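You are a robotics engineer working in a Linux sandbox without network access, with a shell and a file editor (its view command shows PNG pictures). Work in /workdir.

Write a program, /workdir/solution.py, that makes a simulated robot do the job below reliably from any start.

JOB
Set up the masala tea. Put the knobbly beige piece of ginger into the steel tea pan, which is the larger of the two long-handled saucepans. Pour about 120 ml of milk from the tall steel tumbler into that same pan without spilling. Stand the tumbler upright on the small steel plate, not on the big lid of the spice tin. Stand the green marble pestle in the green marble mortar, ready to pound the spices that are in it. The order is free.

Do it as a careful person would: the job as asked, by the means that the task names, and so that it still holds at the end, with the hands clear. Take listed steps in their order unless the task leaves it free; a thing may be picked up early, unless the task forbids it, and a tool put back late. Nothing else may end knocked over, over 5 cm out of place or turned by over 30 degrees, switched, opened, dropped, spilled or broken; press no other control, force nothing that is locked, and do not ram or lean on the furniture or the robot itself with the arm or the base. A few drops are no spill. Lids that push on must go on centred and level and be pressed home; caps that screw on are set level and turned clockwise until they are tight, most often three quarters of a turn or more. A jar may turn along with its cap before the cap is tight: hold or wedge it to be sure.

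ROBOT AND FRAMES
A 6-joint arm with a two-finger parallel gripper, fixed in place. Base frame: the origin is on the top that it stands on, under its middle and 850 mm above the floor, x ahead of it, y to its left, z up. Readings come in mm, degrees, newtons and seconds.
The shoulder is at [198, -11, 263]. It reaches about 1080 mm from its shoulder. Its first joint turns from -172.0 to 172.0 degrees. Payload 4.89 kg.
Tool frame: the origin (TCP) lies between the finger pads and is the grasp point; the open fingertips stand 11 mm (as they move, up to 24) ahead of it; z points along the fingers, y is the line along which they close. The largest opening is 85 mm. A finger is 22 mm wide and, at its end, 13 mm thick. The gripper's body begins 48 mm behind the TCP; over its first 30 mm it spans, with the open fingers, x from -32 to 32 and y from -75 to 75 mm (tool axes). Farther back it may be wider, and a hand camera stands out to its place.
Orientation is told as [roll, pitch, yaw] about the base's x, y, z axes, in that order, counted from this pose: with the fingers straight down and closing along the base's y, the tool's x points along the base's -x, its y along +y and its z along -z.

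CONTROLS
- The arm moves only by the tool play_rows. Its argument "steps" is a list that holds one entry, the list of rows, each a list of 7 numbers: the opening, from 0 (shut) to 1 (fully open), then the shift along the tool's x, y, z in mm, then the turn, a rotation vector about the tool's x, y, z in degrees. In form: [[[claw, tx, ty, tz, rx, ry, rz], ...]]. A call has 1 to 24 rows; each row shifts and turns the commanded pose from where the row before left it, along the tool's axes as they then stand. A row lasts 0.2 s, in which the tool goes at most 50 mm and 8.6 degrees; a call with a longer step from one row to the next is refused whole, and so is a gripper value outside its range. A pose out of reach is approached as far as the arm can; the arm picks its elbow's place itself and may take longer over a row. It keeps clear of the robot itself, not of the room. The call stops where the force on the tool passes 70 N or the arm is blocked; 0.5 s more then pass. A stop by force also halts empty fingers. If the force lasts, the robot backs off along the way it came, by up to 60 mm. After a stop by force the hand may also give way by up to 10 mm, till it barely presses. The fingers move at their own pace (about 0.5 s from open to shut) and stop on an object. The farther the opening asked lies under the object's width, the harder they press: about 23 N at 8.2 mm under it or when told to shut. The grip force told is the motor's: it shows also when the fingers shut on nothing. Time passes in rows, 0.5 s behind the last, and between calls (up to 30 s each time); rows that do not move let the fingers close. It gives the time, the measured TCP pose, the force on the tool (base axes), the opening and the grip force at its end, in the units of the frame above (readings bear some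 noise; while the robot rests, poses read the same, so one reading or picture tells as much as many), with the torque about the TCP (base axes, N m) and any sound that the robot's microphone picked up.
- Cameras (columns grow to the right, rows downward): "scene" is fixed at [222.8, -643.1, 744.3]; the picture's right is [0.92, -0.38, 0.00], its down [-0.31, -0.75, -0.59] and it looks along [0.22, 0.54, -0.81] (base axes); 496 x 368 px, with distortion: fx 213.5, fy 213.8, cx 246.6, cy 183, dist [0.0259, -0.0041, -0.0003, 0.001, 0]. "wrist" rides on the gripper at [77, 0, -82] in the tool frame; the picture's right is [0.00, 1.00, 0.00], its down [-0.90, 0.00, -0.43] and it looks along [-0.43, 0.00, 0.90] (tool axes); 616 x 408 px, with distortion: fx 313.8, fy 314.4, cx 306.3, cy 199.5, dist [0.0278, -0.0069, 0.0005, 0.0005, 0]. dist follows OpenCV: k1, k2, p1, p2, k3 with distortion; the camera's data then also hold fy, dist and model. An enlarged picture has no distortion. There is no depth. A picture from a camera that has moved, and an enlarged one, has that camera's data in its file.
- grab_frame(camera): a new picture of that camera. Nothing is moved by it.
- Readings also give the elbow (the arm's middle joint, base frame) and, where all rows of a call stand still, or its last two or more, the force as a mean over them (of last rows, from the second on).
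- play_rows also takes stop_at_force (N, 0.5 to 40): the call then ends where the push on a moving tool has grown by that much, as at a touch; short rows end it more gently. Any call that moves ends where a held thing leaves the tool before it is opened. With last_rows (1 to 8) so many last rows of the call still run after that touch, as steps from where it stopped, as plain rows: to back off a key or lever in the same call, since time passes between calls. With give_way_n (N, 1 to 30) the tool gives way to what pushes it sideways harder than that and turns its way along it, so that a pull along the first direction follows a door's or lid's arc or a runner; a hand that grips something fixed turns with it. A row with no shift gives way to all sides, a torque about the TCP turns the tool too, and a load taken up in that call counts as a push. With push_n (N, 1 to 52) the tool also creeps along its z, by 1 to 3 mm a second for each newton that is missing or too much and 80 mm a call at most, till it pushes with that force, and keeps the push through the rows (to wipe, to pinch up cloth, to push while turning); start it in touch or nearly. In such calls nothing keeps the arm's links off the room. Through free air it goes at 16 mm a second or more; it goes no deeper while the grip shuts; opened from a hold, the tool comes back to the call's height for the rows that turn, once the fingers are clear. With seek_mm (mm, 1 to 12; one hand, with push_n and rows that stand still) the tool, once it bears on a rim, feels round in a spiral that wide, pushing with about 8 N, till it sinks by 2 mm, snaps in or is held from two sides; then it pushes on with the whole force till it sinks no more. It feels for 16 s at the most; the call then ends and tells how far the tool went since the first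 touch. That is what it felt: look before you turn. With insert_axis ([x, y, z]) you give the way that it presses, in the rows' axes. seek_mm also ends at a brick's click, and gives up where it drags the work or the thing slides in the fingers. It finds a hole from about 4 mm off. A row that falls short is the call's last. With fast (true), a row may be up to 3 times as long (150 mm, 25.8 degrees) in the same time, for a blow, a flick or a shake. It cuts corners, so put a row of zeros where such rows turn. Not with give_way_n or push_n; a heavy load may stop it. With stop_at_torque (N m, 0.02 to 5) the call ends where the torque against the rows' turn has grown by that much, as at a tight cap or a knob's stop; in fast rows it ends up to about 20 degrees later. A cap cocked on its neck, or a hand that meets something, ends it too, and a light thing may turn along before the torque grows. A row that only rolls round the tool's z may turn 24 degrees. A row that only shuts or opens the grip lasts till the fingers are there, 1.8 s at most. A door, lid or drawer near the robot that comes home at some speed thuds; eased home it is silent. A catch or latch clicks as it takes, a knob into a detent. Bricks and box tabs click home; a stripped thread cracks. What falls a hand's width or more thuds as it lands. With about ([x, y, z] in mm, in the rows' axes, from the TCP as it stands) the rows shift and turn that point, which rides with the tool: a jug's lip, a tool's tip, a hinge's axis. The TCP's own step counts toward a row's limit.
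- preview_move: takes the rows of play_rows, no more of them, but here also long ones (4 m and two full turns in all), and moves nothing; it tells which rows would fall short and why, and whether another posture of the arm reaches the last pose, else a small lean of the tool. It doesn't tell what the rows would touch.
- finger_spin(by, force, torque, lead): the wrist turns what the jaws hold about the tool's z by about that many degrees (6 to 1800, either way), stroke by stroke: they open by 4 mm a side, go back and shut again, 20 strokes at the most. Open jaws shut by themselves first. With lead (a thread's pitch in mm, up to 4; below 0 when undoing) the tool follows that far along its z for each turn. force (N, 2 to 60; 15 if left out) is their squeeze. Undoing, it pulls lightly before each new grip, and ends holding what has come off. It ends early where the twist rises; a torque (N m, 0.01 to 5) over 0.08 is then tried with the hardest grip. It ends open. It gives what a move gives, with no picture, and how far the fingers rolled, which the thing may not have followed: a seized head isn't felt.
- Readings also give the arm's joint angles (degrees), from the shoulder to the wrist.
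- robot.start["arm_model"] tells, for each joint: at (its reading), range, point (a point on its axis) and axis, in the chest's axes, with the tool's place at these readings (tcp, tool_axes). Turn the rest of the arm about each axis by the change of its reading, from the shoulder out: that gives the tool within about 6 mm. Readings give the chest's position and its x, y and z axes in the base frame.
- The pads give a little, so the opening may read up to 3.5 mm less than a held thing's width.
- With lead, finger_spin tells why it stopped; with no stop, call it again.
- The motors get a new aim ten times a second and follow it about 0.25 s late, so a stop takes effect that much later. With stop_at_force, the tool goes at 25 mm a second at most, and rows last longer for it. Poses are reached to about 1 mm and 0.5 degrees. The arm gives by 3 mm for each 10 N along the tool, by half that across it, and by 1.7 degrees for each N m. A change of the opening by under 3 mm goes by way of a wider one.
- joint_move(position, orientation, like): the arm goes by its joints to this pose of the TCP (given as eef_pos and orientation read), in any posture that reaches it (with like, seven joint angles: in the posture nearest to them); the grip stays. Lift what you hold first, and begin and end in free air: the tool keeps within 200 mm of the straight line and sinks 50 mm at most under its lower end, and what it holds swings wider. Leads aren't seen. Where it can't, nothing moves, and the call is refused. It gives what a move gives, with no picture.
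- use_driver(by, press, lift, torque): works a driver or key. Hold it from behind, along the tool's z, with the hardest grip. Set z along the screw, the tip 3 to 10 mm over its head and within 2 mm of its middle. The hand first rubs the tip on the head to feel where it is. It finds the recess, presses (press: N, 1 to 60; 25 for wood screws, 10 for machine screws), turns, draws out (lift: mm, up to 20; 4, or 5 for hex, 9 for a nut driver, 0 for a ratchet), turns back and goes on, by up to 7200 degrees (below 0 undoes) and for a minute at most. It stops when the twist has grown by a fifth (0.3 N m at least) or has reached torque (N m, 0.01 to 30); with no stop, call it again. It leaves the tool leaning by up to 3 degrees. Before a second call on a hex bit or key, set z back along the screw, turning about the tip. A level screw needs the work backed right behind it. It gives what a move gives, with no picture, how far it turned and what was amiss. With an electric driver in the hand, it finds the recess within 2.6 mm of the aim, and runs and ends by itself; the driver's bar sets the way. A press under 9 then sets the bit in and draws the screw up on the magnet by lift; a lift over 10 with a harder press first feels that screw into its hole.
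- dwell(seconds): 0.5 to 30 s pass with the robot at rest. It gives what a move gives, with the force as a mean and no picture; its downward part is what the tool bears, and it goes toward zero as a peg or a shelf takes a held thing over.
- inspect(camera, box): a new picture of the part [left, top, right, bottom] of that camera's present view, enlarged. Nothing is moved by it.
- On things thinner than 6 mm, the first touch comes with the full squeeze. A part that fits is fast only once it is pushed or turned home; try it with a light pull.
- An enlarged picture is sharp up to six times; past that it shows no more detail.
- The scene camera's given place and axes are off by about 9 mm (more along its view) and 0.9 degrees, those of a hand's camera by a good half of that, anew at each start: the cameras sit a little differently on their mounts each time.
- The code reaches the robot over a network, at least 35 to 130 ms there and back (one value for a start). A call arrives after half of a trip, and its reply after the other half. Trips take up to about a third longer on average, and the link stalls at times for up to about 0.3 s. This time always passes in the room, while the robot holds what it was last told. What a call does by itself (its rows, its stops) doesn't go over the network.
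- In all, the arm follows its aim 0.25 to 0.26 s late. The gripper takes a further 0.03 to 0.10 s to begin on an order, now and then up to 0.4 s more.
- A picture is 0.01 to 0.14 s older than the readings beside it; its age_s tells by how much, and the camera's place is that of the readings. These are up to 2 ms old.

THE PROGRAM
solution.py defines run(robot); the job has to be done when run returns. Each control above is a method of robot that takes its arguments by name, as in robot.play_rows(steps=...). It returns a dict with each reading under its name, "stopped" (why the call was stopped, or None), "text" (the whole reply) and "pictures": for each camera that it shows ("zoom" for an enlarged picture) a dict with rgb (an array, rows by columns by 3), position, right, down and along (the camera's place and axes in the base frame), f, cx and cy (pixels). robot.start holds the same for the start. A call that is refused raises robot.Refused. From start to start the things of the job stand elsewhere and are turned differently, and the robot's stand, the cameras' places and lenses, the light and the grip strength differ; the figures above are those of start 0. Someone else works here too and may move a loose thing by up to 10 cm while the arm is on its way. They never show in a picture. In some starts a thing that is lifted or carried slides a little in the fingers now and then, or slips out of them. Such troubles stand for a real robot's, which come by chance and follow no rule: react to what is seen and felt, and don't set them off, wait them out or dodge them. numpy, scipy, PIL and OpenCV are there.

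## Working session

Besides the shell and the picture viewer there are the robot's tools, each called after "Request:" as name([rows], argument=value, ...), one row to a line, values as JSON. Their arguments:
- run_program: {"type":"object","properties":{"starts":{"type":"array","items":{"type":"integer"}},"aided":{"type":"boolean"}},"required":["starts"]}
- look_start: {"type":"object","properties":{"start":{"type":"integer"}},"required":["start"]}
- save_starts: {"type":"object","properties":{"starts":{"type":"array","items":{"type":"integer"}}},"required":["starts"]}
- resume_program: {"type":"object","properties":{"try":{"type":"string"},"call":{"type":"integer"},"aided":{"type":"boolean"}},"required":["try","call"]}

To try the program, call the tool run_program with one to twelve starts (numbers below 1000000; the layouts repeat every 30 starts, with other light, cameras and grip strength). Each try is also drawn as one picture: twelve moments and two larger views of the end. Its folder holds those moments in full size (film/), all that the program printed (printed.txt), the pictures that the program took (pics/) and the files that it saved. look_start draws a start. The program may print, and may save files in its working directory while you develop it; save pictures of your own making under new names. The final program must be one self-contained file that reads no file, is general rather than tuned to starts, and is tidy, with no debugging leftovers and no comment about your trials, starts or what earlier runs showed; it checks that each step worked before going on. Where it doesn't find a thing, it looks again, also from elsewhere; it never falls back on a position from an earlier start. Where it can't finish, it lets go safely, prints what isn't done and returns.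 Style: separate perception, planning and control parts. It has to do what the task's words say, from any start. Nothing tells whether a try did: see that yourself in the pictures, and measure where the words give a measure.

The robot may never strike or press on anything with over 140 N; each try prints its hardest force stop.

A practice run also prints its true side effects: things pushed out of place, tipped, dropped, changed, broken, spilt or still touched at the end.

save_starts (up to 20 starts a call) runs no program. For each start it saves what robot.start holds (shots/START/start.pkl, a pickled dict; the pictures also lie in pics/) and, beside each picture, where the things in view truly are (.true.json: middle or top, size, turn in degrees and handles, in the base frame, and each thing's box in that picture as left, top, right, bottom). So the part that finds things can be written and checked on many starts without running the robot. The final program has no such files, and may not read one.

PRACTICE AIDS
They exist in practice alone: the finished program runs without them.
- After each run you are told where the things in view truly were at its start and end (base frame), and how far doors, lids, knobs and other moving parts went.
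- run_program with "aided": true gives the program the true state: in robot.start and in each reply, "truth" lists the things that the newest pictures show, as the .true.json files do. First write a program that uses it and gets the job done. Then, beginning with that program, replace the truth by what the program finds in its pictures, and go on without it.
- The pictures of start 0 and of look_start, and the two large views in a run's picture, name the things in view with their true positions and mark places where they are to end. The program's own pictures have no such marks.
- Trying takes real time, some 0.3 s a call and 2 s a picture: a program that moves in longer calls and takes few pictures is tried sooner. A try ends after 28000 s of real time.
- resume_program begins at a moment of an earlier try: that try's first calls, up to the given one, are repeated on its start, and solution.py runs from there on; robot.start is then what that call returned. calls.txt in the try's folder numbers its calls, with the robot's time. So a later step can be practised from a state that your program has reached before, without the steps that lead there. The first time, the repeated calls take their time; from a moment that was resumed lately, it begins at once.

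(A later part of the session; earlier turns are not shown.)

View /workdir/pics/sc0.png

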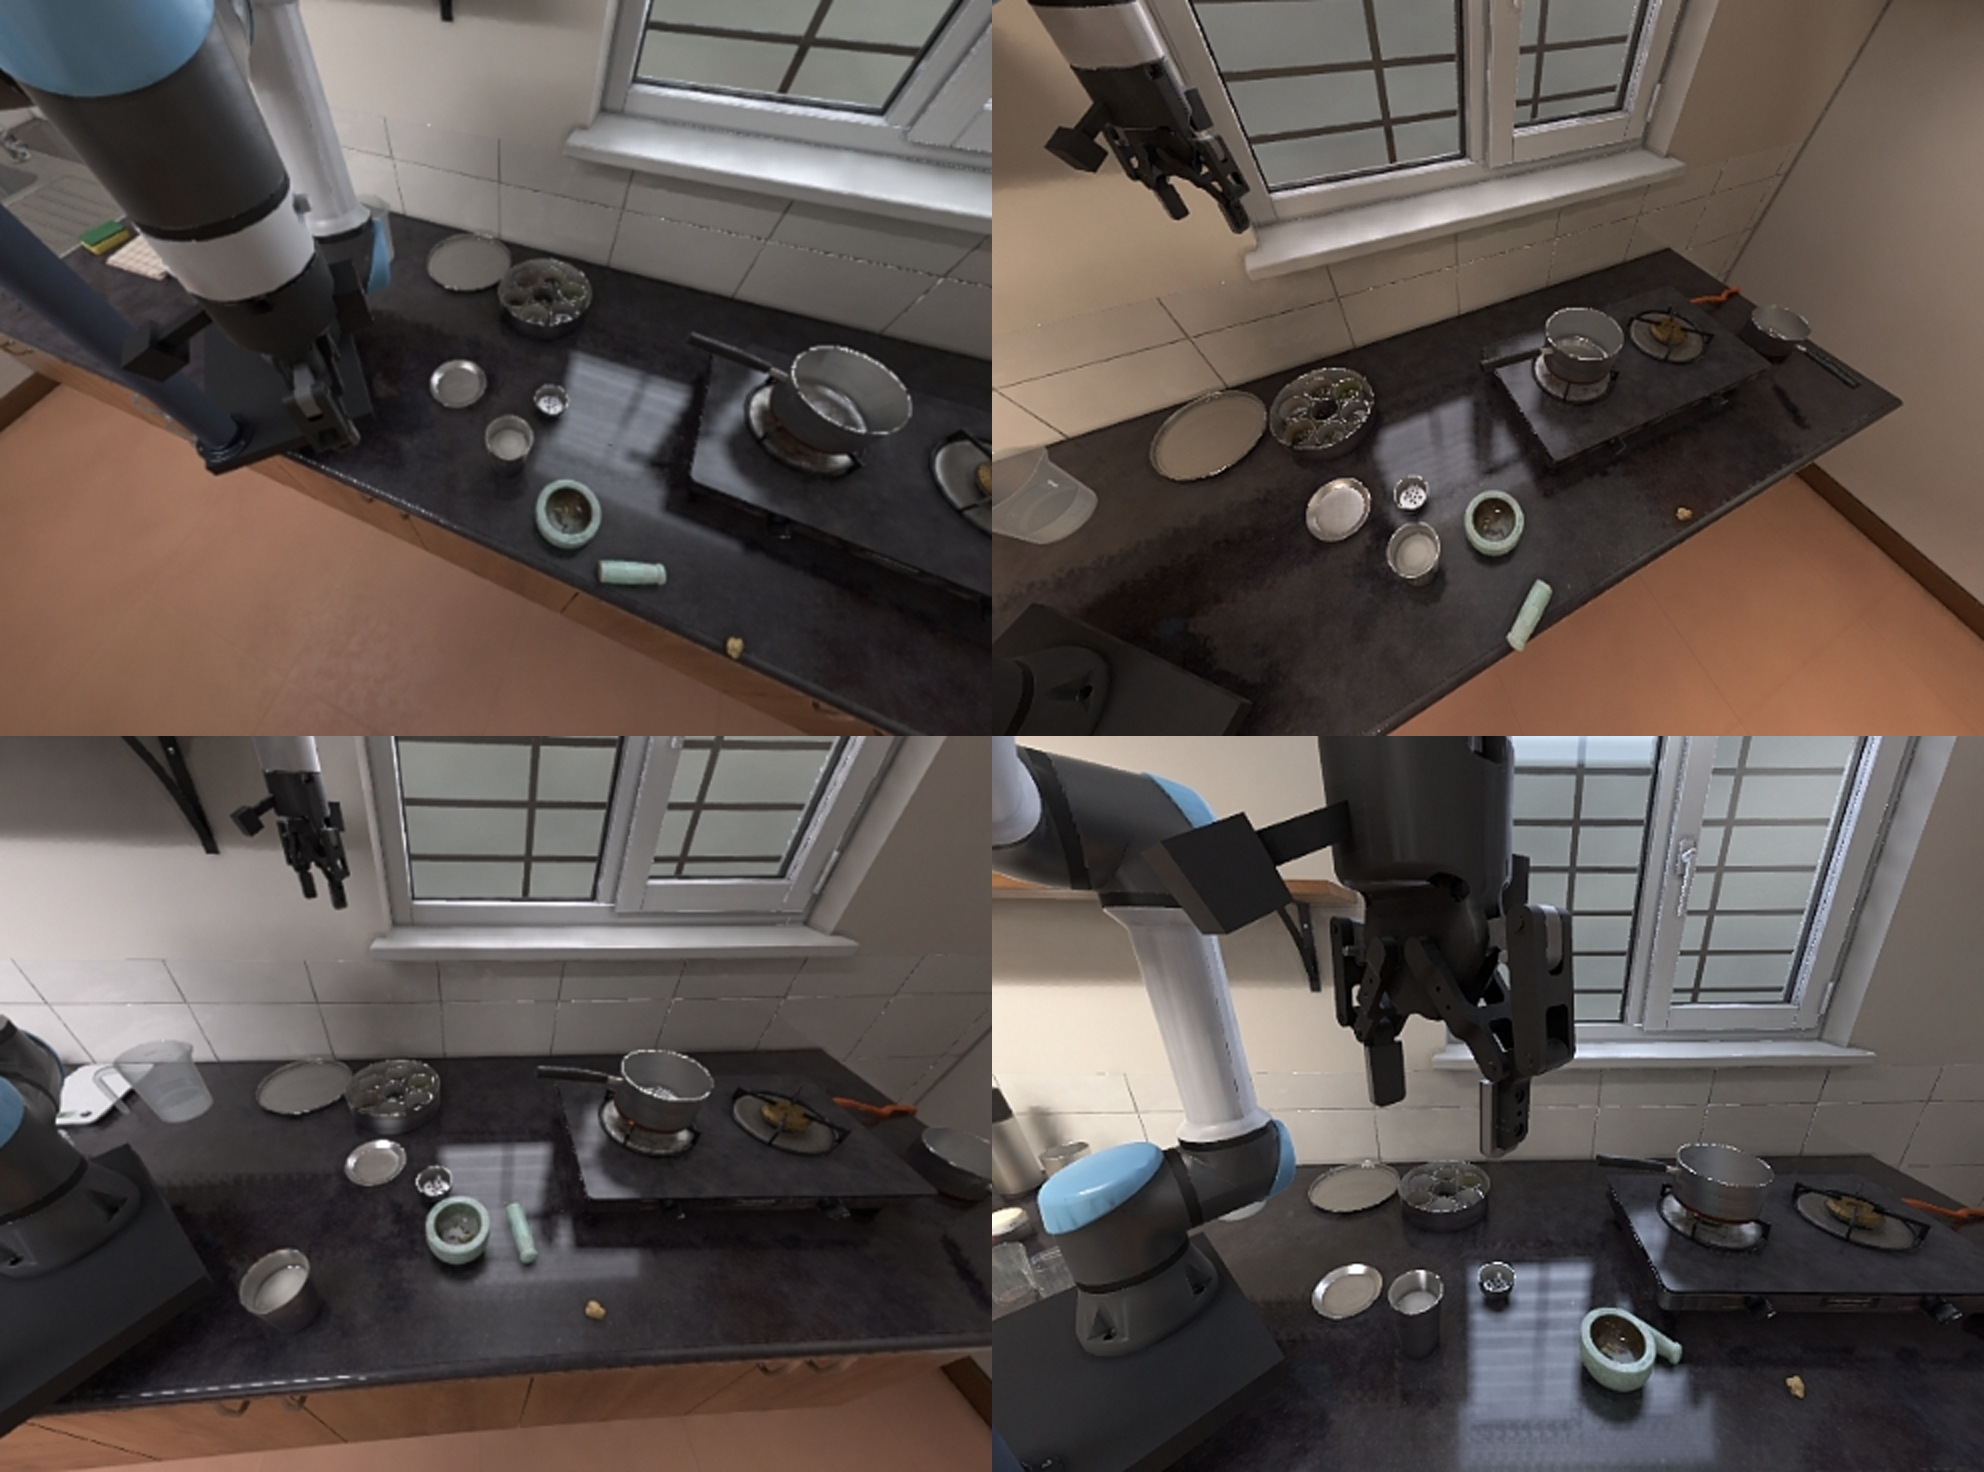

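View /workdir/pics/sc4.png

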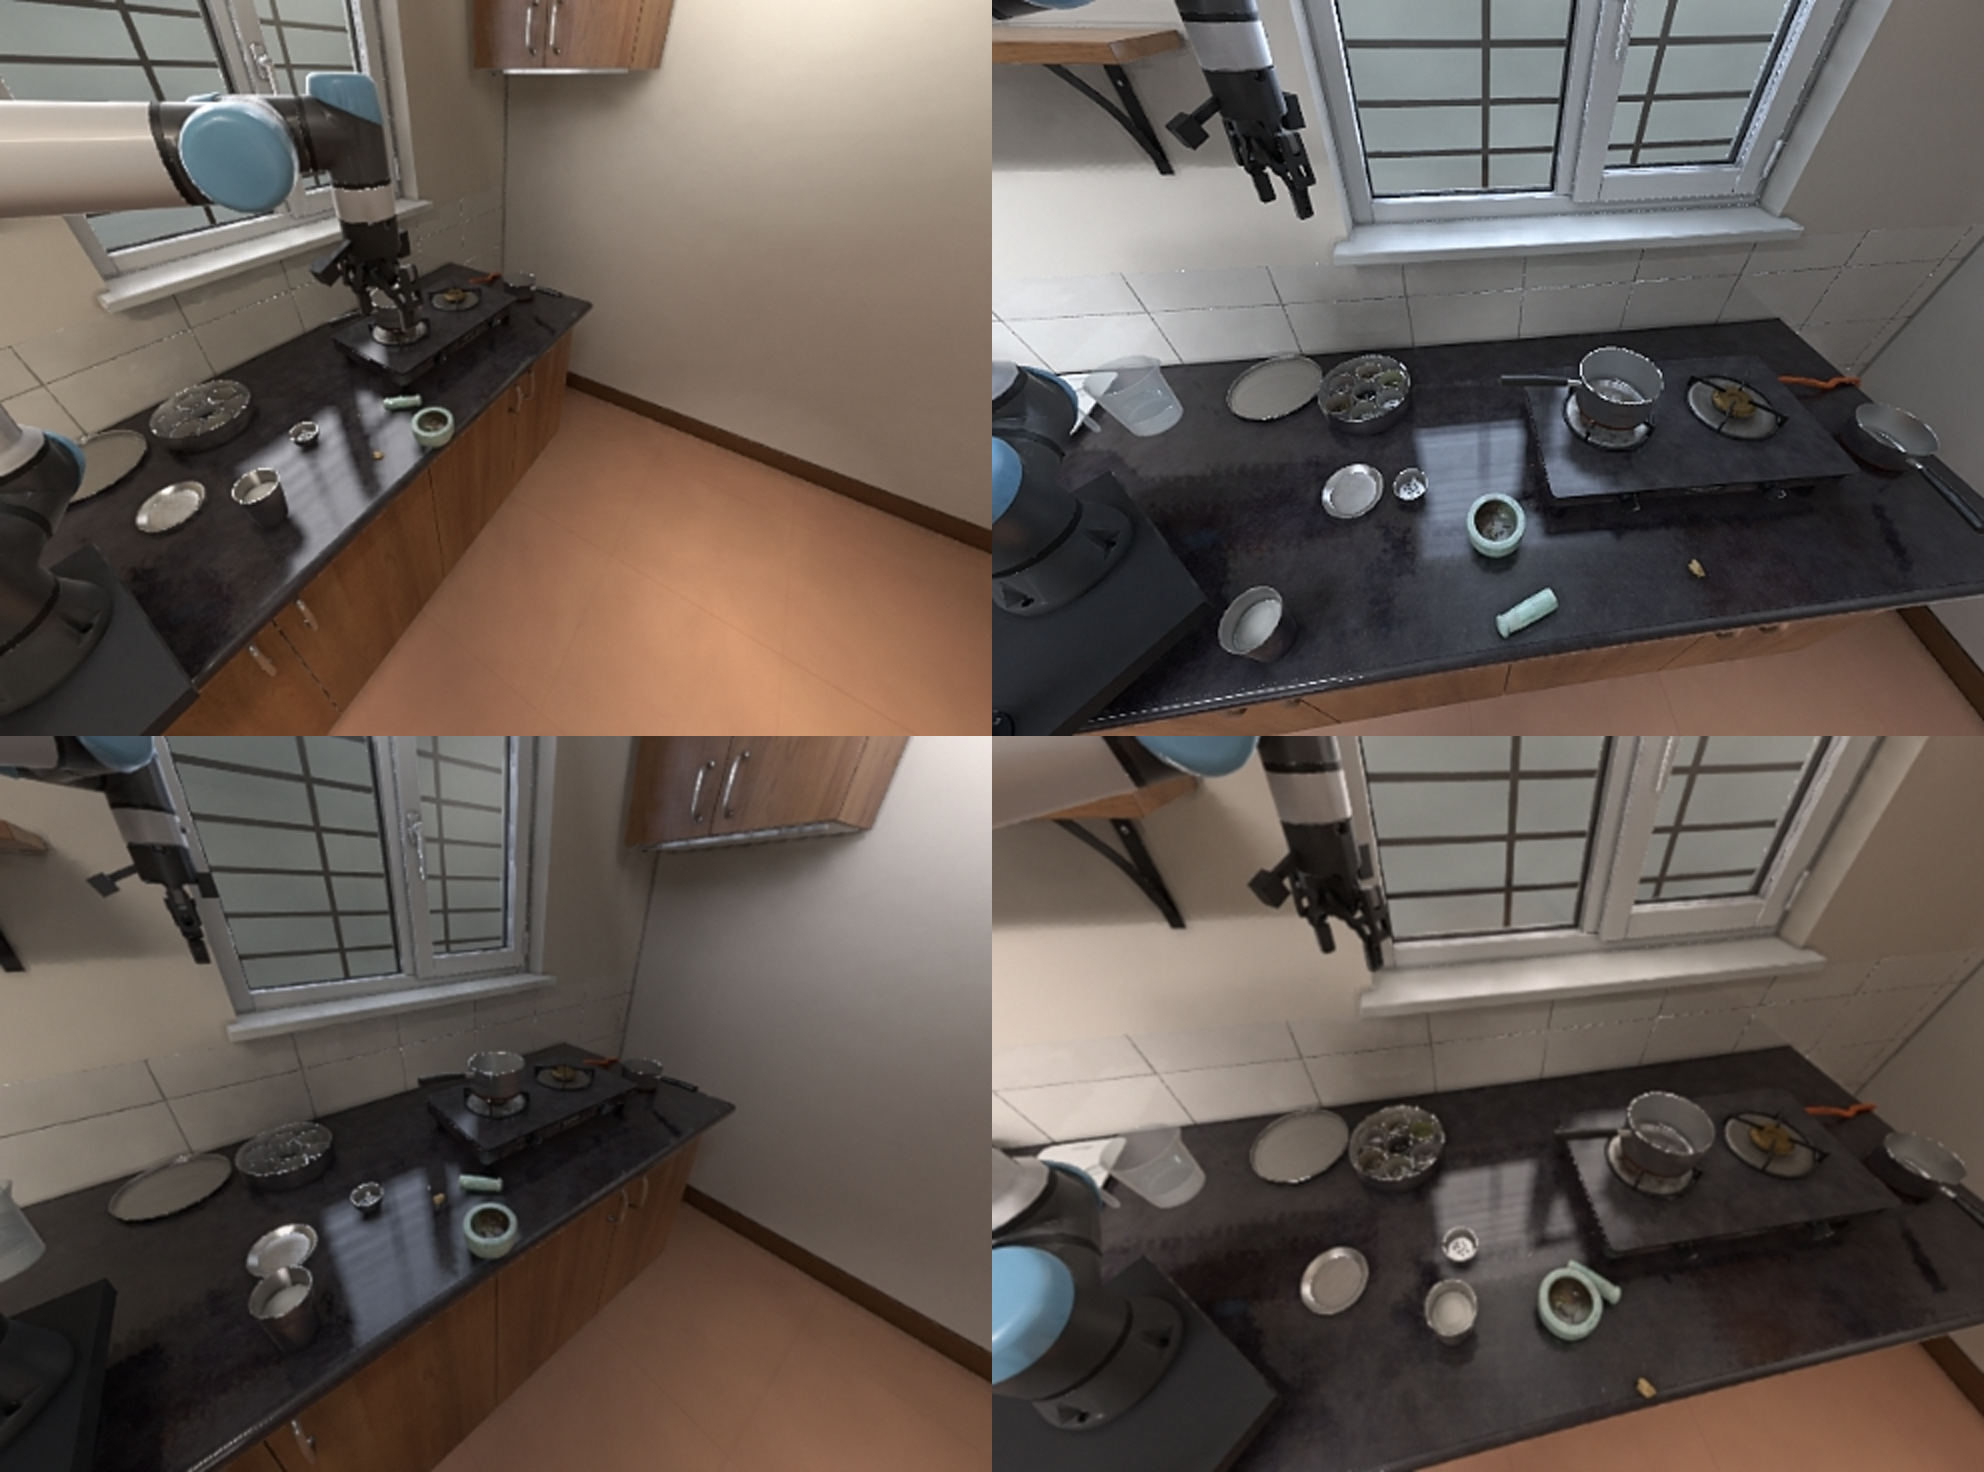

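View /workdir/pics/sc8.png

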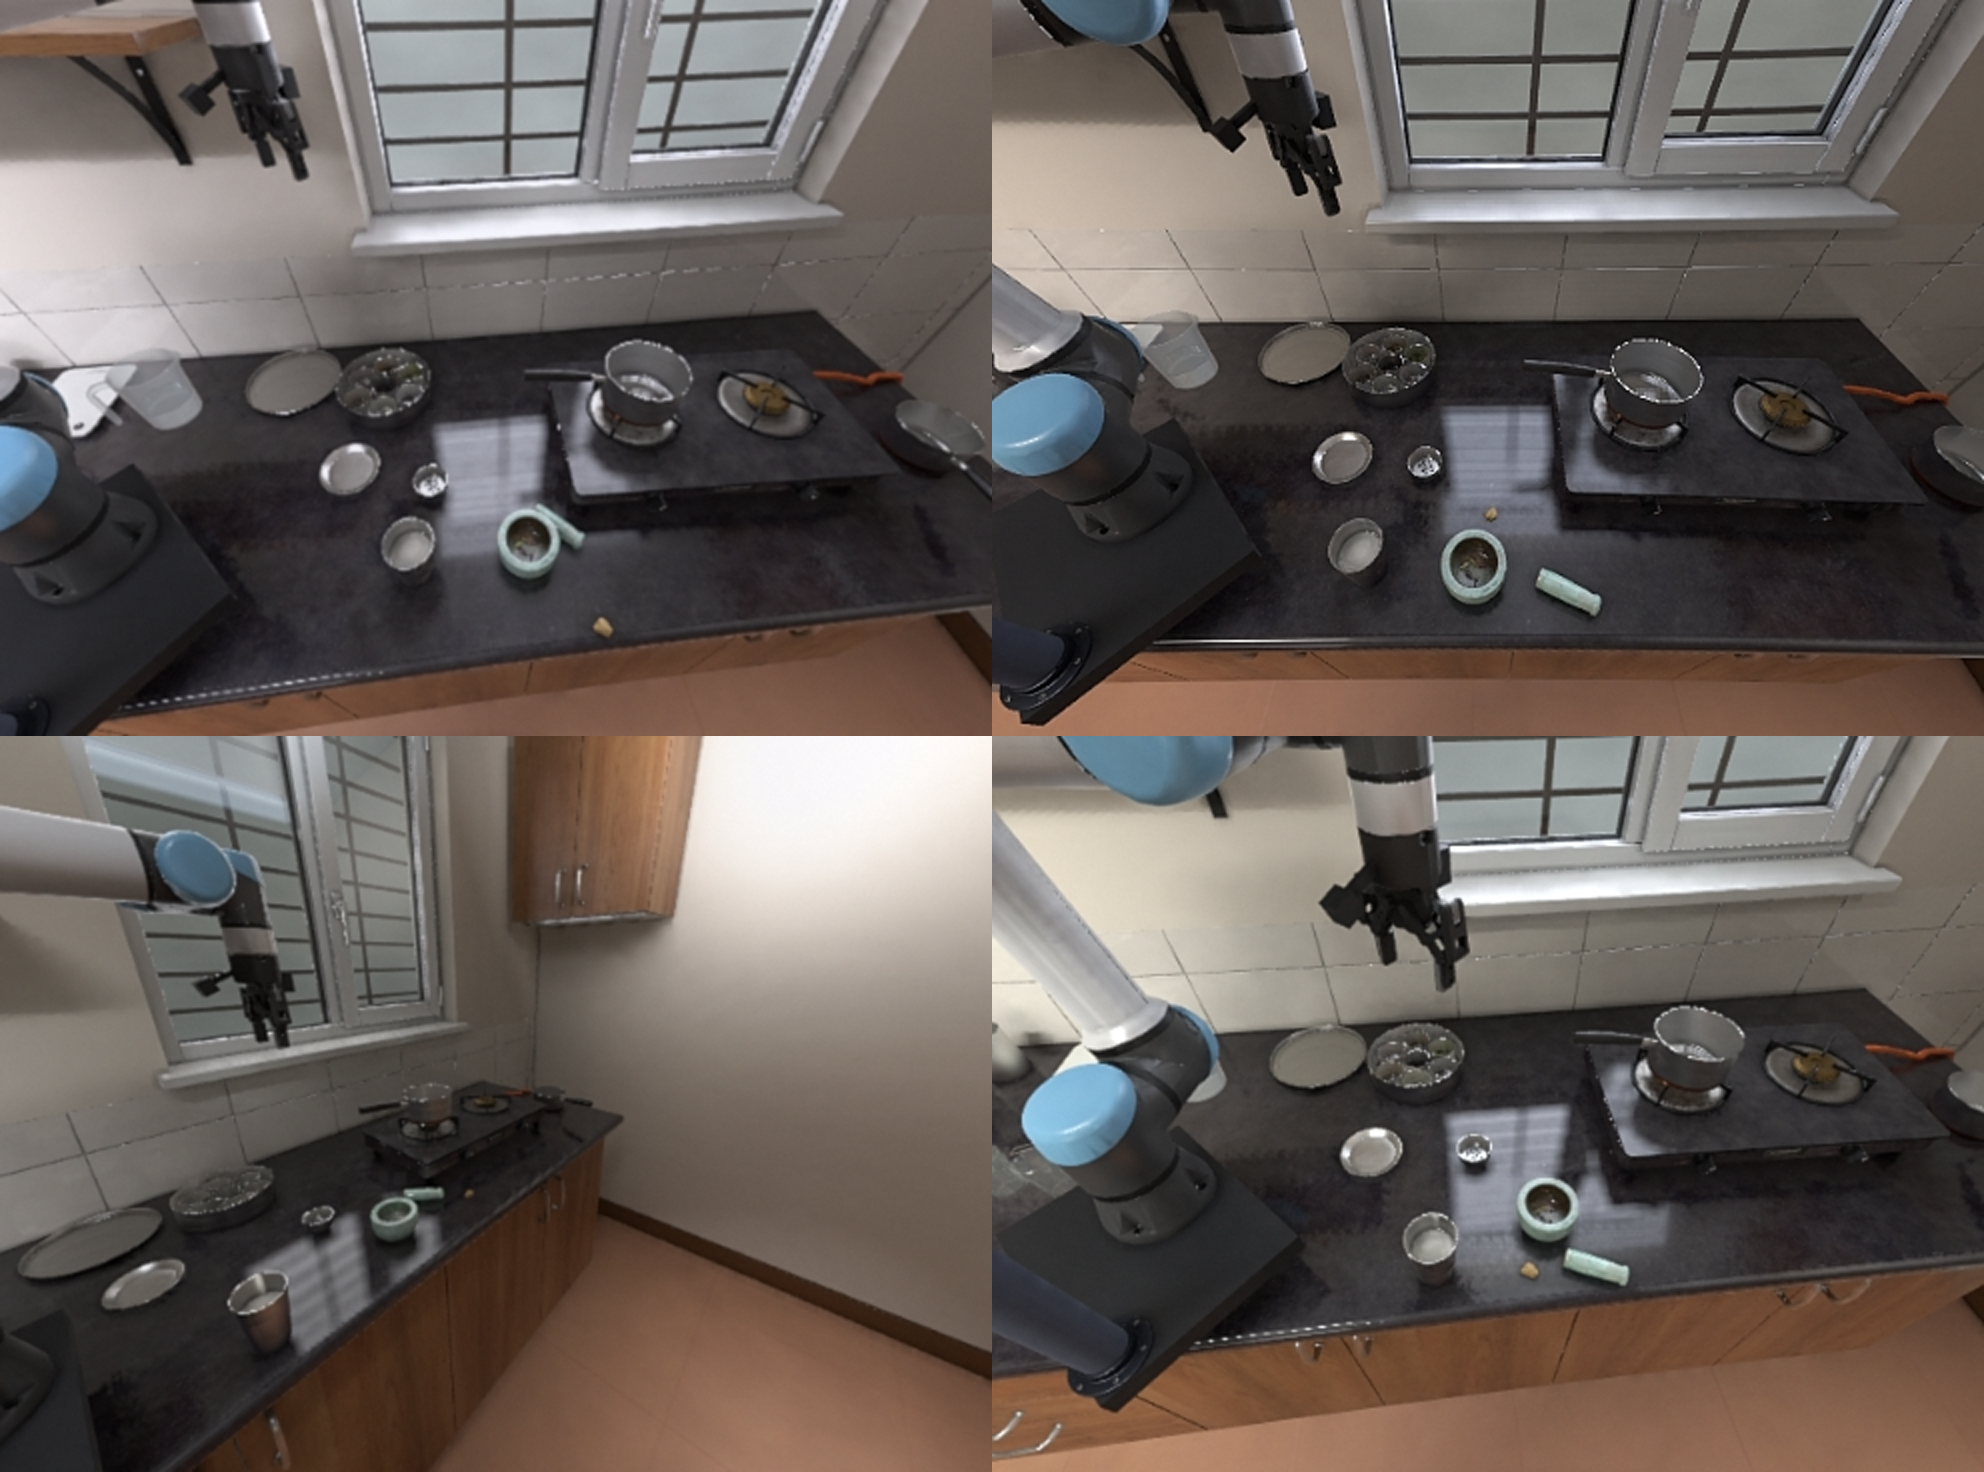

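Request:
save_starts(starts=[20,21,22,23,24,25,26,27,28,29])

```text
shots/20: start.pkl, pics/000_scene.true.json, pics/000_wrist.true.json
shots/21: start.pkl, pics/000_scene.true.json, pics/000_wrist.true.json
shots/22: start.pkl, pics/000_scene.true.json, pics/000_wrist.true.json
shots/23: start.pkl, pics/000_scene.true.json, pics/000_wrist.true.json
shots/24: start.pkl, pics/000_scene.true.json, pics/000_wrist.true.json
shots/25: start.pkl, pics/000_scene.true.json, pics/000_wrist.true.json
shots/26: start.pkl, pics/000_scene.true.json, pics/000_wrist.true.json
shots/27: start.pkl, pics/000_scene.true.json, pics/000_wrist.true.json
shots/28: start.pkl, pics/000_scene.true.json, pics/000_wrist.true.json
shots/29: start.pkl, pics/000_scene.true.json, pics/000_wrist.true.json
```

```bash
cd /workdir && cat > tab.py <<'E'
import json,pickle,glob,sys
import numpy as np
for i in sorted(int(p.split('/')[1]) for p in glob.glob('shots/*')):
    if i<int(sys.argv[1]): continue
    s=pickle.load(open(f'shots/{i}/start.pkl','rb'))
    t={}
    for c in('scene','wrist'):
        for th in json.load(open(f'shots/{i}/pics/000_{c}.true.json'))['things']: t[th['name']]=th
    sc=s['pictures']['scene']
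    f=lambda n:'%d,%d'%tuple(t[n]['centre'][:2])
    print(i,'eef',np.round(s['eef_pos']),'cam',np.round(sc['position']),'pan',f('steel tea pan'),t['steel tea pan']['yaw'],'gin',f('ginger piece'),'tum',f('tall steel tumbler'),'pl',f('small steel plate'),'pes',f('marble pestle'),t['marble pestle']['yaw'],'mor',f('marble mortar'))
E
python3 tab.py 20
```

```text
20 eef [ 270. -434.  536.] cam [  59. -648.  746.] pan 737,-425 135.0 gin 459,-609 tum 366,-312 pl 322,-97 pes 527,-478 -89.0 mor 379,-522
21 eef [ 525. -193.  470.] cam [  56. -641.  588.] pan 737,-425 135.0 gin 604,-386 tum 270,-289 pl 351,-148 pes 527,-478 -89.0 mor 345,-424
22 eef [445.  29. 462.] cam [  57. -643.  746.] pan 772,-461 135.0 gin 588,-739 tum 279,-403 pl 353,-124 pes 462,-428 -164.0 mor 457,-607
23 eef [ 370. -420.  481.] cam [  56. -498.  744.] pan 772,-461 135.0 gin 597,-595 tum 226,-284 pl 353,-204 pes 434,-435 159.0 mor 400,-550
24 eef [ 220. -473.  498.] cam [  57. -648.  744.] pan 772,-461 135.0 gin 673,-775 tum 267,-224 pl 376,-134 pes 464,-596 -45.0 mor 367,-519
25 eef [492.  12. 457.] cam [  56. -643.  746.] pan 772,-461 135.0 gin 680,-753 tum 190,-302 pl 434,-145 pes 474,-431 -47.0 mor 412,-564
26 eef [346. 300. 497.] cam [ 404. -491.  747.] pan 872,220 180.0 gin 909,-93 tum 348,-101 pl 222,234 pes 791,-122 31.0 mor 657,-95
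27 eef [ 135. -544.  458.] cam [ 396. -646.  743.] pan 737,-426 135.0 gin 387,-413 tum 283,-255 pl 359,-105 pes 522,-417 -159.0 mor 385,-536
28 eef [ 175. -435.  541.] cam [  59. -648.  746.] pan 772,-461 135.0 gin 496,-644 tum 303,-387 pl 351,-170 pes 565,-438 59.0 mor 399,-546
29 eef [ 163. -414.  447.] cam [ 399. -645.  743.] pan 772,-461 135.0 gin 412,-433 tum 238,-271 pl 396,-109 pes 501,-502 -71.0 mor 392,-542
```

```bash
mkdir -p /workdir/dev && cd /workdir && cat > dev/base.py <<'E'
import numpy as np, cv2, pickle, json
from scipy.spatial.transform import Rotation as Rot
R0=np.diag([-1.,1,-1])
def ori2R(o): return Rot.from_euler('xyz',o,degrees=True).as_matrix()@R0
def R2ori(R): return Rot.from_matrix(R@R0.T).as_euler('xyz',degrees=True)
def rv(v): return Rot.from_rotvec(np.radians(v)).as_matrix()
def toolR(yaw,pitch=0): return rv([0,0,yaw])@rv([0,pitch,0])@R0
class Arm:
    def __init__(s,robot):
        s.r=robot; s.last=robot.start; s.claw=1.0; s.n=0
    @property
    def p(s): return np.array(s.last['eef_pos'],float)
    @property
    def R(s): return ori2R(s.last['orientation'])
    def rows(s,p0,Ra,p1,Rb,step=40,ang=7,claw=None):
        w=Rot.from_matrix(Ra.T@Rb).as_rotvec(degrees=True)
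        n=int(max(1,np.ceil(np.linalg.norm(p1-p0)/step),np.ceil(np.linalg.norm(w)/ang)))
        out=[];R=Ra
        for i in range(n):
            out.append([s.claw if claw is None else claw,*(R.T@(p1-p0)/n),*(w/n)]); R=R@rv(w/n)
        return [[float(x) for x in r] for r in out]
    def play(s,rows,**k):
        for i in range(0,len(rows),24):
            s.last=s.r.play_rows(steps=[rows[i:i+24]],**k)
            if s.last['stopped']: print('STOP',s.last['stopped']); break
        return s.last
    def go(s,p,R=None,step=40,ang=7,**k):
        return s.play(s.rows(s.p,s.R,np.array(p,float),s.R if R is None else R,step,ang),**k)
    def grip(s,c):
        s.claw=c; return s.play([[c,0,0,0,0,0,0]])
def truth(rep):
    t=rep['truth']
    if isinstance(t,dict): t=t['things']
    return {x['name']:x for x in t}
E
cat > dev/e1.py <<'E'
def run(robot):
    a=Arm(robot)
    print(robot.start['truth'])
    T=truth(robot.start)
    print([m for m in dir(robot) if not m.startswith('__')])
    for i in range(3):
        d=robot.dwell(seconds=[0.5,5,30][i]); print(d['text']); print(d.keys())
    def look(name,z,d,yaw,pitch,zoom=None):
        c=np.array(T[name]['centre'],float); c[2]=z
        if name=='steel tea pan': c[:2]+=78*np.array([.707,-.707])
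        R=toolR(yaw,pitch)
        al=R@np.array([-.43,0,.903]); cam=c-al*d; p=cam-R@np.array([77,0,-82.])
        a.go([a.p[0],a.p[1],max(a.p[2],300)])
        a.go([p[0],p[1],max(p[2],300)],R); r=a.go(p,R)
        print(name,r['text'],list(r['pictures']))
        if zoom:
            z=robot.inspect(camera='wrist',box=zoom); print(z['text'],{k:(v if k!='rgb' else v.shape) for k,v in z['pictures']['zoom'].items()})
        return r
    r=look('tall steel tumbler',60,260,-45,-20,[206,100,406,300]); print(r['truth'])
    look('marble mortar',30,220,-45,0,[186,80,426,320])
    look('marble pestle',15,220,-45,0,[206,100,406,300])
    look('ginger piece',7,220,-45,0,[256,150,356,250])
    look('steel tea pan',229,260,-45,0,[186,80,426,320])
    look('small steel plate',7,260,-45,0,[206,100,406,300])
    robot.inspect(camera='scene',box=[200,160,340,300])
E
cat dev/base.py dev/e1.py > solution.py
```

```text
(no output)
```

Request:
run_program(starts=[0], aided=true)

```text
start 0: the program ran to its end; ended at 66 s after 28 calls; force stops 0; side effects: none; picture: runs/004_start0/film.png
truly, at the start (base frame, mm): ginger piece middle [544.0, -735.0, 7.0], turned 23.0 degrees; steel tea pan middle [772.0, -461.0, 176.0], turned 135.0 degrees; tall steel tumbler middle [355.0, -354.0, 53.0], turned -27.0 degrees; small steel plate middle [325.0, -156.0, 7.0], turned -30.0 degrees; marble pestle middle [458.0, -600.0, 15.0], turned -24.0 degrees; marble mortar middle [403.0, -486.0, 27.0], turned -45.0 degrees
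truly, at the end (base frame, mm): ginger piece middle [544.0, -735.0, 7.0], turned 23.0 degrees; steel tea pan middle [772.0, -461.0, 176.0], turned 135.0 degrees; tall steel tumbler middle [355.0, -354.0, 53.0], turned -27.0 degrees; small steel plate middle [325.0, -156.0, 7.0], turned -30.0 degrees; marble pestle middle [458.0, -600.0, 15.0], turned -24.0 degrees; marble mortar middle [403.0, -486.0, 27.0], turned -45.0 degrees; small steel cup middle [481.0, -276.0, 15.0], turned -45.0 degrees; cardamom cup middle [540.0, -68.0, 23.0], turned -45.0 degrees; peppercorn middle [485.0, -290.0, 6.0], turned -143.0 degrees; cumin cup middle [523.0, -4.0, 23.0], turned -45.0 degrees; black pepper cup middle [587.0, -21.0, 23.0], turned -45.0 degrees; cloves cup middle [604.0, -85.0, 23.0], turned -45.0 degrees; round spice tin middle [587.0, -21.0, 29.0], turned -45.0 degrees; cinnamon cup middle [570.0, 43.0, 23.0], turned -45.0 degrees; cardamom pod middle [395.0, -472.0, 20.0], turned 158.0 degrees; clove middle [393.0, -480.0, 19.0], turned 113.0 degrees
truly, parts that move: left burner knob turns from 0 (shut) to 165 (open) degrees: 0 at the start, 0 to 0 on the way, 0 at the end; right burner knob turns from 0 (shut) to 165 (open) degrees: 0 at the start, 0 to 0 on the way, 0 at the end
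003 ]), 'down': array([ 0.638 , -0.6404,  0.4277]), 'along': array([ 0.2995, -0.3054, -0.9039]), 'f': 647.6, 'cx': 308.6, 'cy': 204.4, 'age_s': 0.043, 'rgb': (411, 616, 3)}
ginger piece t: 55.0
eef_pos: [532.8, -722.1, 124.0]
orientation: [0.5, 0.0, -45.1]
wrist_force: [-0.2, 0.0, 0.4]
ft_torque: [0.03, 0.02, 0.01]
width: 85.1
gripper_force: 0.4
joint angles: [-65.9, 61.6, 0.0, 43.1, 104.5, 89.5, -20.8]
elbow: [218.0, -335.7, 465.8]
joints allow a turn about the tool's z of: [190.0, -150.0]
chest position: [-0.0, 0.1, 262.9]
chest axes: [[1.0, 0.0, 0.0], [0.0, 1.0, -0.0001], [0.0, 0.0001, 1.0]] []
4.12 times; it has an f, cx and cy of its own {'position': array([ 477. , -667.8,  204.8]), 'right': array([0.7094, 0.7047, 0.0098]), 'down': array([ 0.6333, -0.6436,  0.4298]), 'along': array([ 0.3092, -0.2988, -0.9029]), 'f': 1291.5, 'cx': 309.3, 'cy': 203.2, 'age_s': 0.039, 'rgb': (411, 616, 3)}
steel tea pan t: 59.5
eef_pos: [708.6, -565.9, 352.1]
orientation: [0.0, -0.7, -44.8]
wrist_force: [0.0, -0.3, 0.8]
ft_torque: [0.0, -0.03, 0.01]
width: 85.1
gripper_force: 0.0
joint angles: [-50.1, 65.5, 0.0, 1.5, 67.7, 89.9, -5.3]
elbow: [314.6, -292.9, 436.9]
out of reach, approached as far as the arm can: row 1 (row 1: joint 3 at its end (1 is at the shoulder); short by 23.0 mm and 0.0 degrees)
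joints allow a turn about the tool's z of: [180.0, -170.0]
chest position: [-0.0, 0.1, 262.9]
chest axes: [[1.0, 0.0, 0.0], [0.0, 1.0, 0.0], [0.0, 0.0, 1.0]] []
1.72 times; it has an f, cx and cy of its own {'position': array([ 652.8, -510.5,  432.6]), 'right': array([7.049e-01, 7.093e-01, 5.000e-04]), 'down': array([ 0.6364, -0.6327,  0.4413]), 'along': array([ 0.3133, -0.3107, -0.8974]), 'f': 540.1, 'cx': 308.5, 'cy': 204.4, 'age_s': 0.042, 'rgb': (411, 616, 3)}
small steel plate t: 65.7
eef_pos: [300.0, -131.6, 159.8]
orientation: [0.1, 0.1, -45.1]
wrist_force: [0.1, 0.4, 0.5]
ft_torque: [0.0, 0.01, 0.0]
width: 85.1
gripper_force: 0.0
joint angles: [-58.2, -21.9, 0.0, 152.5, 130.5, 89.9, -13.1]
elbow: [-18.9, 138.9, 657.5]
joints allow a turn about the tool's z of: [180.0, -160.0]
chest position: [-0.0, 0.1, 262.9]
chest axes: [[1.0, 0.0, 0.0], [0.0, 1.0, 0.0], [0.0, 0.0, 1.0]] []
2.06 times; it has an f, cx and cy of its own {'position': array([245.2, -77.1, 241.5]), 'right': array([0.7092, 0.705 , 0.0022]), 'down': array([ 0.6361, -0.6412,  0.4292]), 'along': array([ 0.304 , -0.303 , -0.9032]), 'f': 647.6, 'cx': 308.6, 'cy': 204.4, 'age_s': 0.049, 'rgb': (411, 616, 3)}
```

```bash
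cd /workdir/runs/004_start0 && ls . pics film | tr '\n' ' '; grep -v -e chest -e elbow -e "joint ang" -e "^width" printed.txt | cut -c1-400 | head -50; python3 - <<'E'
import cv2,glob,numpy as np
f=sorted(glob.glob('pics/*zoom*.png')); print(f)
ims=[cv2.resize(cv2.imread(x),(616,411)) for x in f[:6]]
cv2.imwrite('/workdir/pics/m.png',np.vstack([np.hstack(ims[:3]),np.hstack(ims[3:6])]))
E
```

```text
.: calls.txt film film.png pics printed.txt solution.py  film: 00_0s.png 01_7s.png 02_7s.png 03_37s.png 04_43s.png 05_49s.png 06_49s.png 07_55s.png 08_60s.png 09_66s.png 10_66s.png 11_66s.png  pics: 000_scene.json 000_scene.png 000_wrist.json 000_wrist.png 009_zoom.json 009_zoom.png 014_zoom.json 014_zoom.png 019_zoom.json 019_zoom.png 024_zoom.json 024_zoom.png 028_zoom.json 028_zoom.png 034_zoom.json 034_zoom.png 035_zoom.json 035_zoom.png [{'name': 'ginger piece', 'centre': [544.0, -735.0, 7.0], 'size': [27.0, 21.0, 14.0], 'yaw': 23.0, 'tilt': 0, 'foot_top_z': [0.0, 14.0]}, {'name': 'steel tea pan', 'centre': [772.0, -461.0, 176.0], 'size': [306.0, 150.0, 106.0], 'yaw': 135.0, 'tilt': 0, 'foot_top_z': [123.0, 229.0], 'handles': [[711.0, -400.0, 210.0]]}, {'name': 'tall steel tumbler', 'centre': [355.0, -354.0, 53.0], 'size': [78.0,
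['Refused', '_answer', '_n', 'start']
t: 1.1
eef_pos: [161.0, -408.4, 438.6]
orientation: [0.0, 0.0, 0.0]
wrist_force: [0.1, 0.1, -0.3]
mean force: [-0.05, 0.1, -0.11]
ft_torque: [0.01, -0.01, -0.01]
gripper_force: 0.0
t: 6.6
eef_pos: [161.0, -408.4, 438.6]
orientation: [0.0, 0.0, 0.0]
wrist_force: [-0.2, -0.3, 0.1]
mean force: [-0.06, -0.02, 0.08]
ft_torque: [0.03, -0.03, -0.01]
gripper_force: 0.0
t: 37.2
eef_pos: [161.0, -408.4, 438.6]
orientation: [0.0, 0.0, 0.0]
wrist_force: [0.0, 0.1, 0.3]
mean force: [0.0, -0.03, -0.01]
ft_torque: [0.02, -0.02, -0.02]
gripper_force: 0.0
tall steel tumbler t: 41.3
eef_pos: [293.9, -293.6, 192.5]
orientation: [0.1, -19.9, -45.0]
wrist_force: [0.0, 0.1, 1.1]
ft_torque: [0.03, 0.03, -0.01]
gripper_force: 0.2
joints allow a turn about the tool's z of: [210.0, -140.0]
2.06 times; it has an f, cx and cy of its own {'position': array([ 222.2, -222.4,  242.9]), 'right': array([0.7077, 0.7065, 0.0012]), 'down': array([ 0.4956, -0.4977,  0.7118]), 'along': array([ 0.5035, -0.5031, -0.7024]), 'f': 647.6, 'cx': 308.6, 'cy': 204.4, 'age_s': 0.033, 'rgb': (411, 616, 3)}
[{'name': 'ginger piece', 'centre': [544.0, -735.0, 7.0], 'size': [27.0, 21.0, 14.0], 'yaw': 23.0, 'tilt': 0, 'foot_top_z': [0.0, 14.0]}, {'name': 'steel tea pan', 'centre': [772.0, -461.0, 176.0], 'size': [306.0, 150.0, 106.0], 'yaw': 135.0, 'tilt': 0, 'foot_top_z': [123.0, 229.0], 'handles': [[711.0, -400.0, 210.0]]}, {'name': 'tall steel tumbler', 'centre': [355.0, -354.0, 53.0], 'size': [78.0,
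marble mortar t: 45.9
eef_pos: [392.2, -473.5, 147.6]
orientation: [0.4, -0.3, -44.6]
wrist_force: [0.2, -0.6, 0.4]
ft_torque: [0.03, -0.04, -0.01]
gripper_force: 0.2
joints allow a turn about the tool's z of: [190.0, -150.0]
1.72 times; it has an f, cx and cy of its own {'position': array([ 336.3, -419.1,  228.4]), 'right': array([0.7026, 0.7116, 0.0069]), 'down': array([ 0.6388, -0.6349,  0.4346]), 'along': array([ 0.3136, -0.3009, -0.9006]), 'f': 540.1, 'cx': 308.5, 'cy': 204.4, 'age_s': 0.033, 'rgb': (411, 616, 3)}
marble pestle t: 50.2
eef_pos: [445.1, -588.2, 130.6]
orientation: [-0.2, 0.1, -45.1]
wrist_force: [-0.6, -0.3, -0.6]
ft_torque: [0.01, -0.01, -0.03]
gripper_force: 0.1
joints allow a turn about the tool's z of: [190.0, -150.0]
2.06 times; it has an f, cx and cy of its own {'position': array([ 390.7, -533.4,  211.9]), 'right': array([ 0.7094,  0.7048, -0.003 ]), 'down': array([ 0.638 , -0.6404,  0.4277]), 'along': array([ 0.2995, -0.3054, -0.9039]), 'f': 647.6, 'cx': 308.6, 'cy': 204.4, 'age_s': 0.043, 'rgb': (411, 616, 3)}
ginger piece t: 55.0
eef_pos: [532.8, -722.1, 124.0]
['pics/009_zoom.png', 'pics/014_zoom.png', 'pics/019_zoom.png', 'pics/024_zoom.png', 'pics/028_zoom.png', 'pics/034_zoom.png', 'pics/035_zoom.png']
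```

View /workdir/pics/m.png

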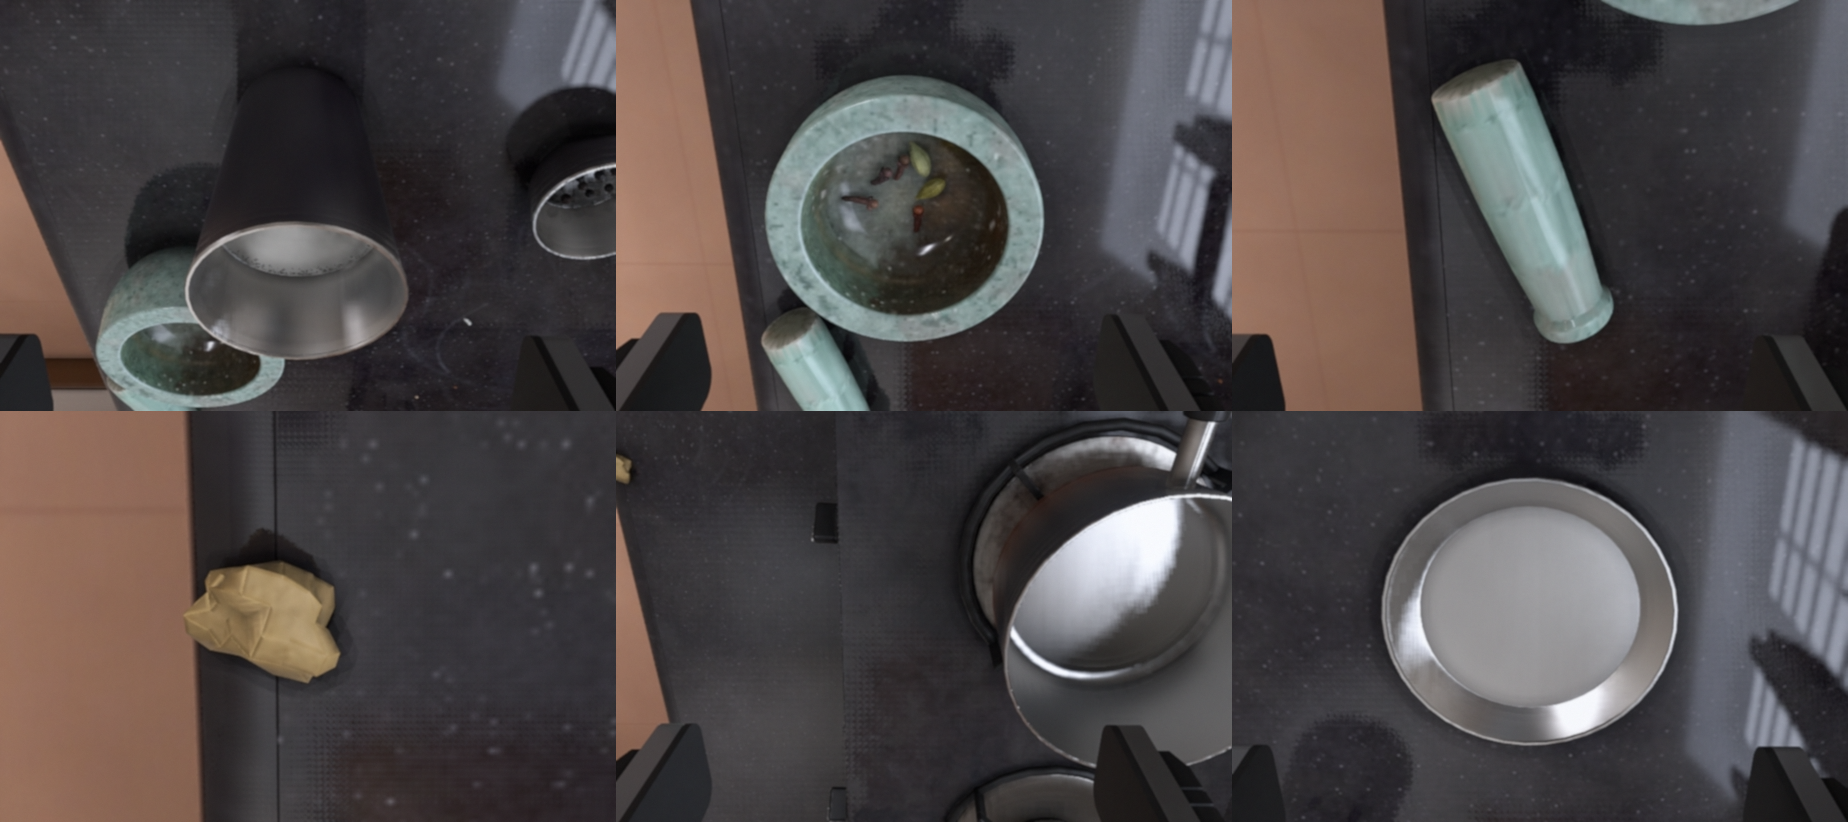

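View /workdir/runs/004_start0/film.png

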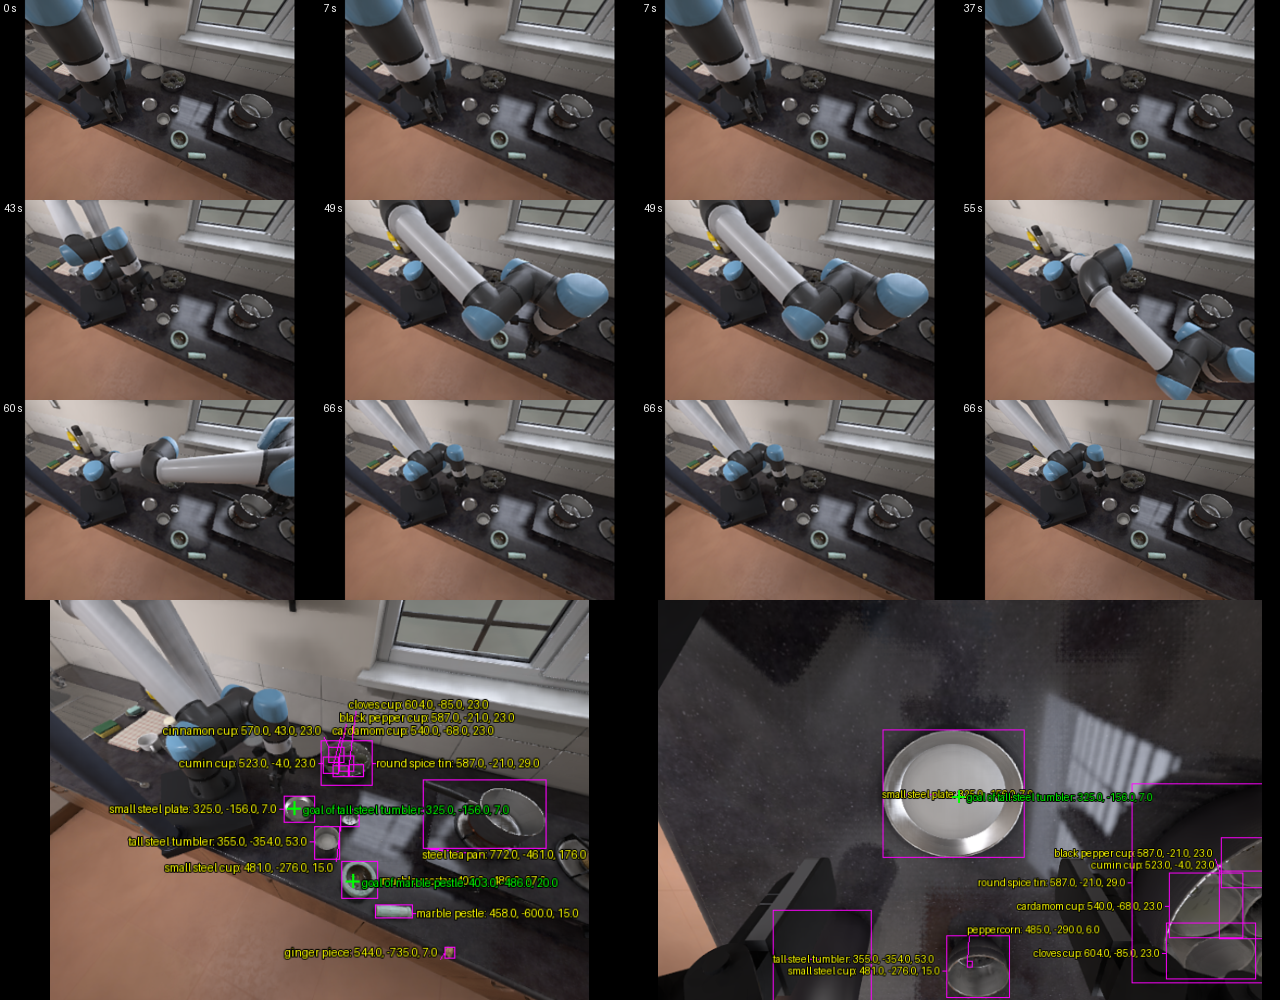

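```bash
cd /workdir && cat > dev/kin.py <<'E'
AX=np.array([60.,0,263]);L1,L2,D4,D5,D6=425.,392.2,133.5,100.,242.
def ik(p,R):
    z=R[:,2];W=p-D6*z-AX;r=np.hypot(*W[:2])
    if r<D4+1: return None
    j1=np.arctan2(W[1],W[0])-np.arcsin(D4/r);n=np.array([-np.sin(j1),np.cos(j1),0]);e=np.array([np.cos(j1),np.sin(j1),0])
    j6=np.arccos(-z@n);a=np.cross(z,n);a/=np.linalg.norm(a)
    W1=W-D5*a;x,h=W1@e,W1[2];c=(x*x+h*h-L1*L1-L2*L2)/(2*L1*L2)
    if c>1: return None
    j4=np.arccos(c);j2=np.arctan2(x,h)-np.arctan2(L2*np.sin(j4),L1+L2*np.cos(j4))
    j5=(j2+j4+np.pi/2-np.arctan2(a@e,a[2])+np.radians(76))%(2*np.pi)-np.radians(76)
    j7=np.arctan2(np.cross(-a,R[:,0])@z,-a@R[:,0])
    return np.degrees([j1,j2,j4,j5,j6,j7])
E
cat > dev/e2.py <<'E'
def run(robot):
    a=Arm(robot)
    sc=robot.start['pictures']['scene']['position']
    def shot(p,R):
        r=a.go(p,R); print(r['eef_pos'],r['joint angles'],ik(a.p,a.R).round(1)); robot.grab_frame(camera='wrist')
    shot([430,-150,300],toolR(-20,0))
    # look sideways/up at the scene camera
    shot([450,-200,300],toolR(-90,-40))
    shot([450,-280,350],toolR(-100,-100))
    shot([420,-300,350],toolR(-135,-90))
    shot([400,-250,350],toolR(-160,-45))
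    shot([450,-200,300],toolR(-90,-20))
    shot([450,-200,300],toolR(0,-10))
    shot([480,-150,330],toolR(60,-50))
E
cat dev/base.py dev/kin.py dev/e2.py > solution.py
python3 - <<'E'
exec(open('/workdir/dev/base.py').read()+open('/workdir/dev/kin.py').read())
for p,y,t in [([430,-150,300],-20,0),([450,-200,300],-90,-40),([450,-280,350],-100,-100),([420,-300,350],-135,-90),([400,-250,350],-160,-45),([450,-200,300],-90,-20),([480,-150,330],60,-50)]:
    print(ik(np.array(p,float),toolR(y,t)).round())
E
```

```text
[-42. -12. 123. 110.  90. -22.]
[-26.  -5. 132. 147.  55.  57.]
[-24.  43. 109. 278.  17. -35.]
[-28.  26.  93.  30.  17. 180.]
[-35.   8.  99.  77.  54. 134.]
[-36.  -9. 125. 129.  74.  52.]
[ -61.   -2.  115.   81.  131. -133.]
```

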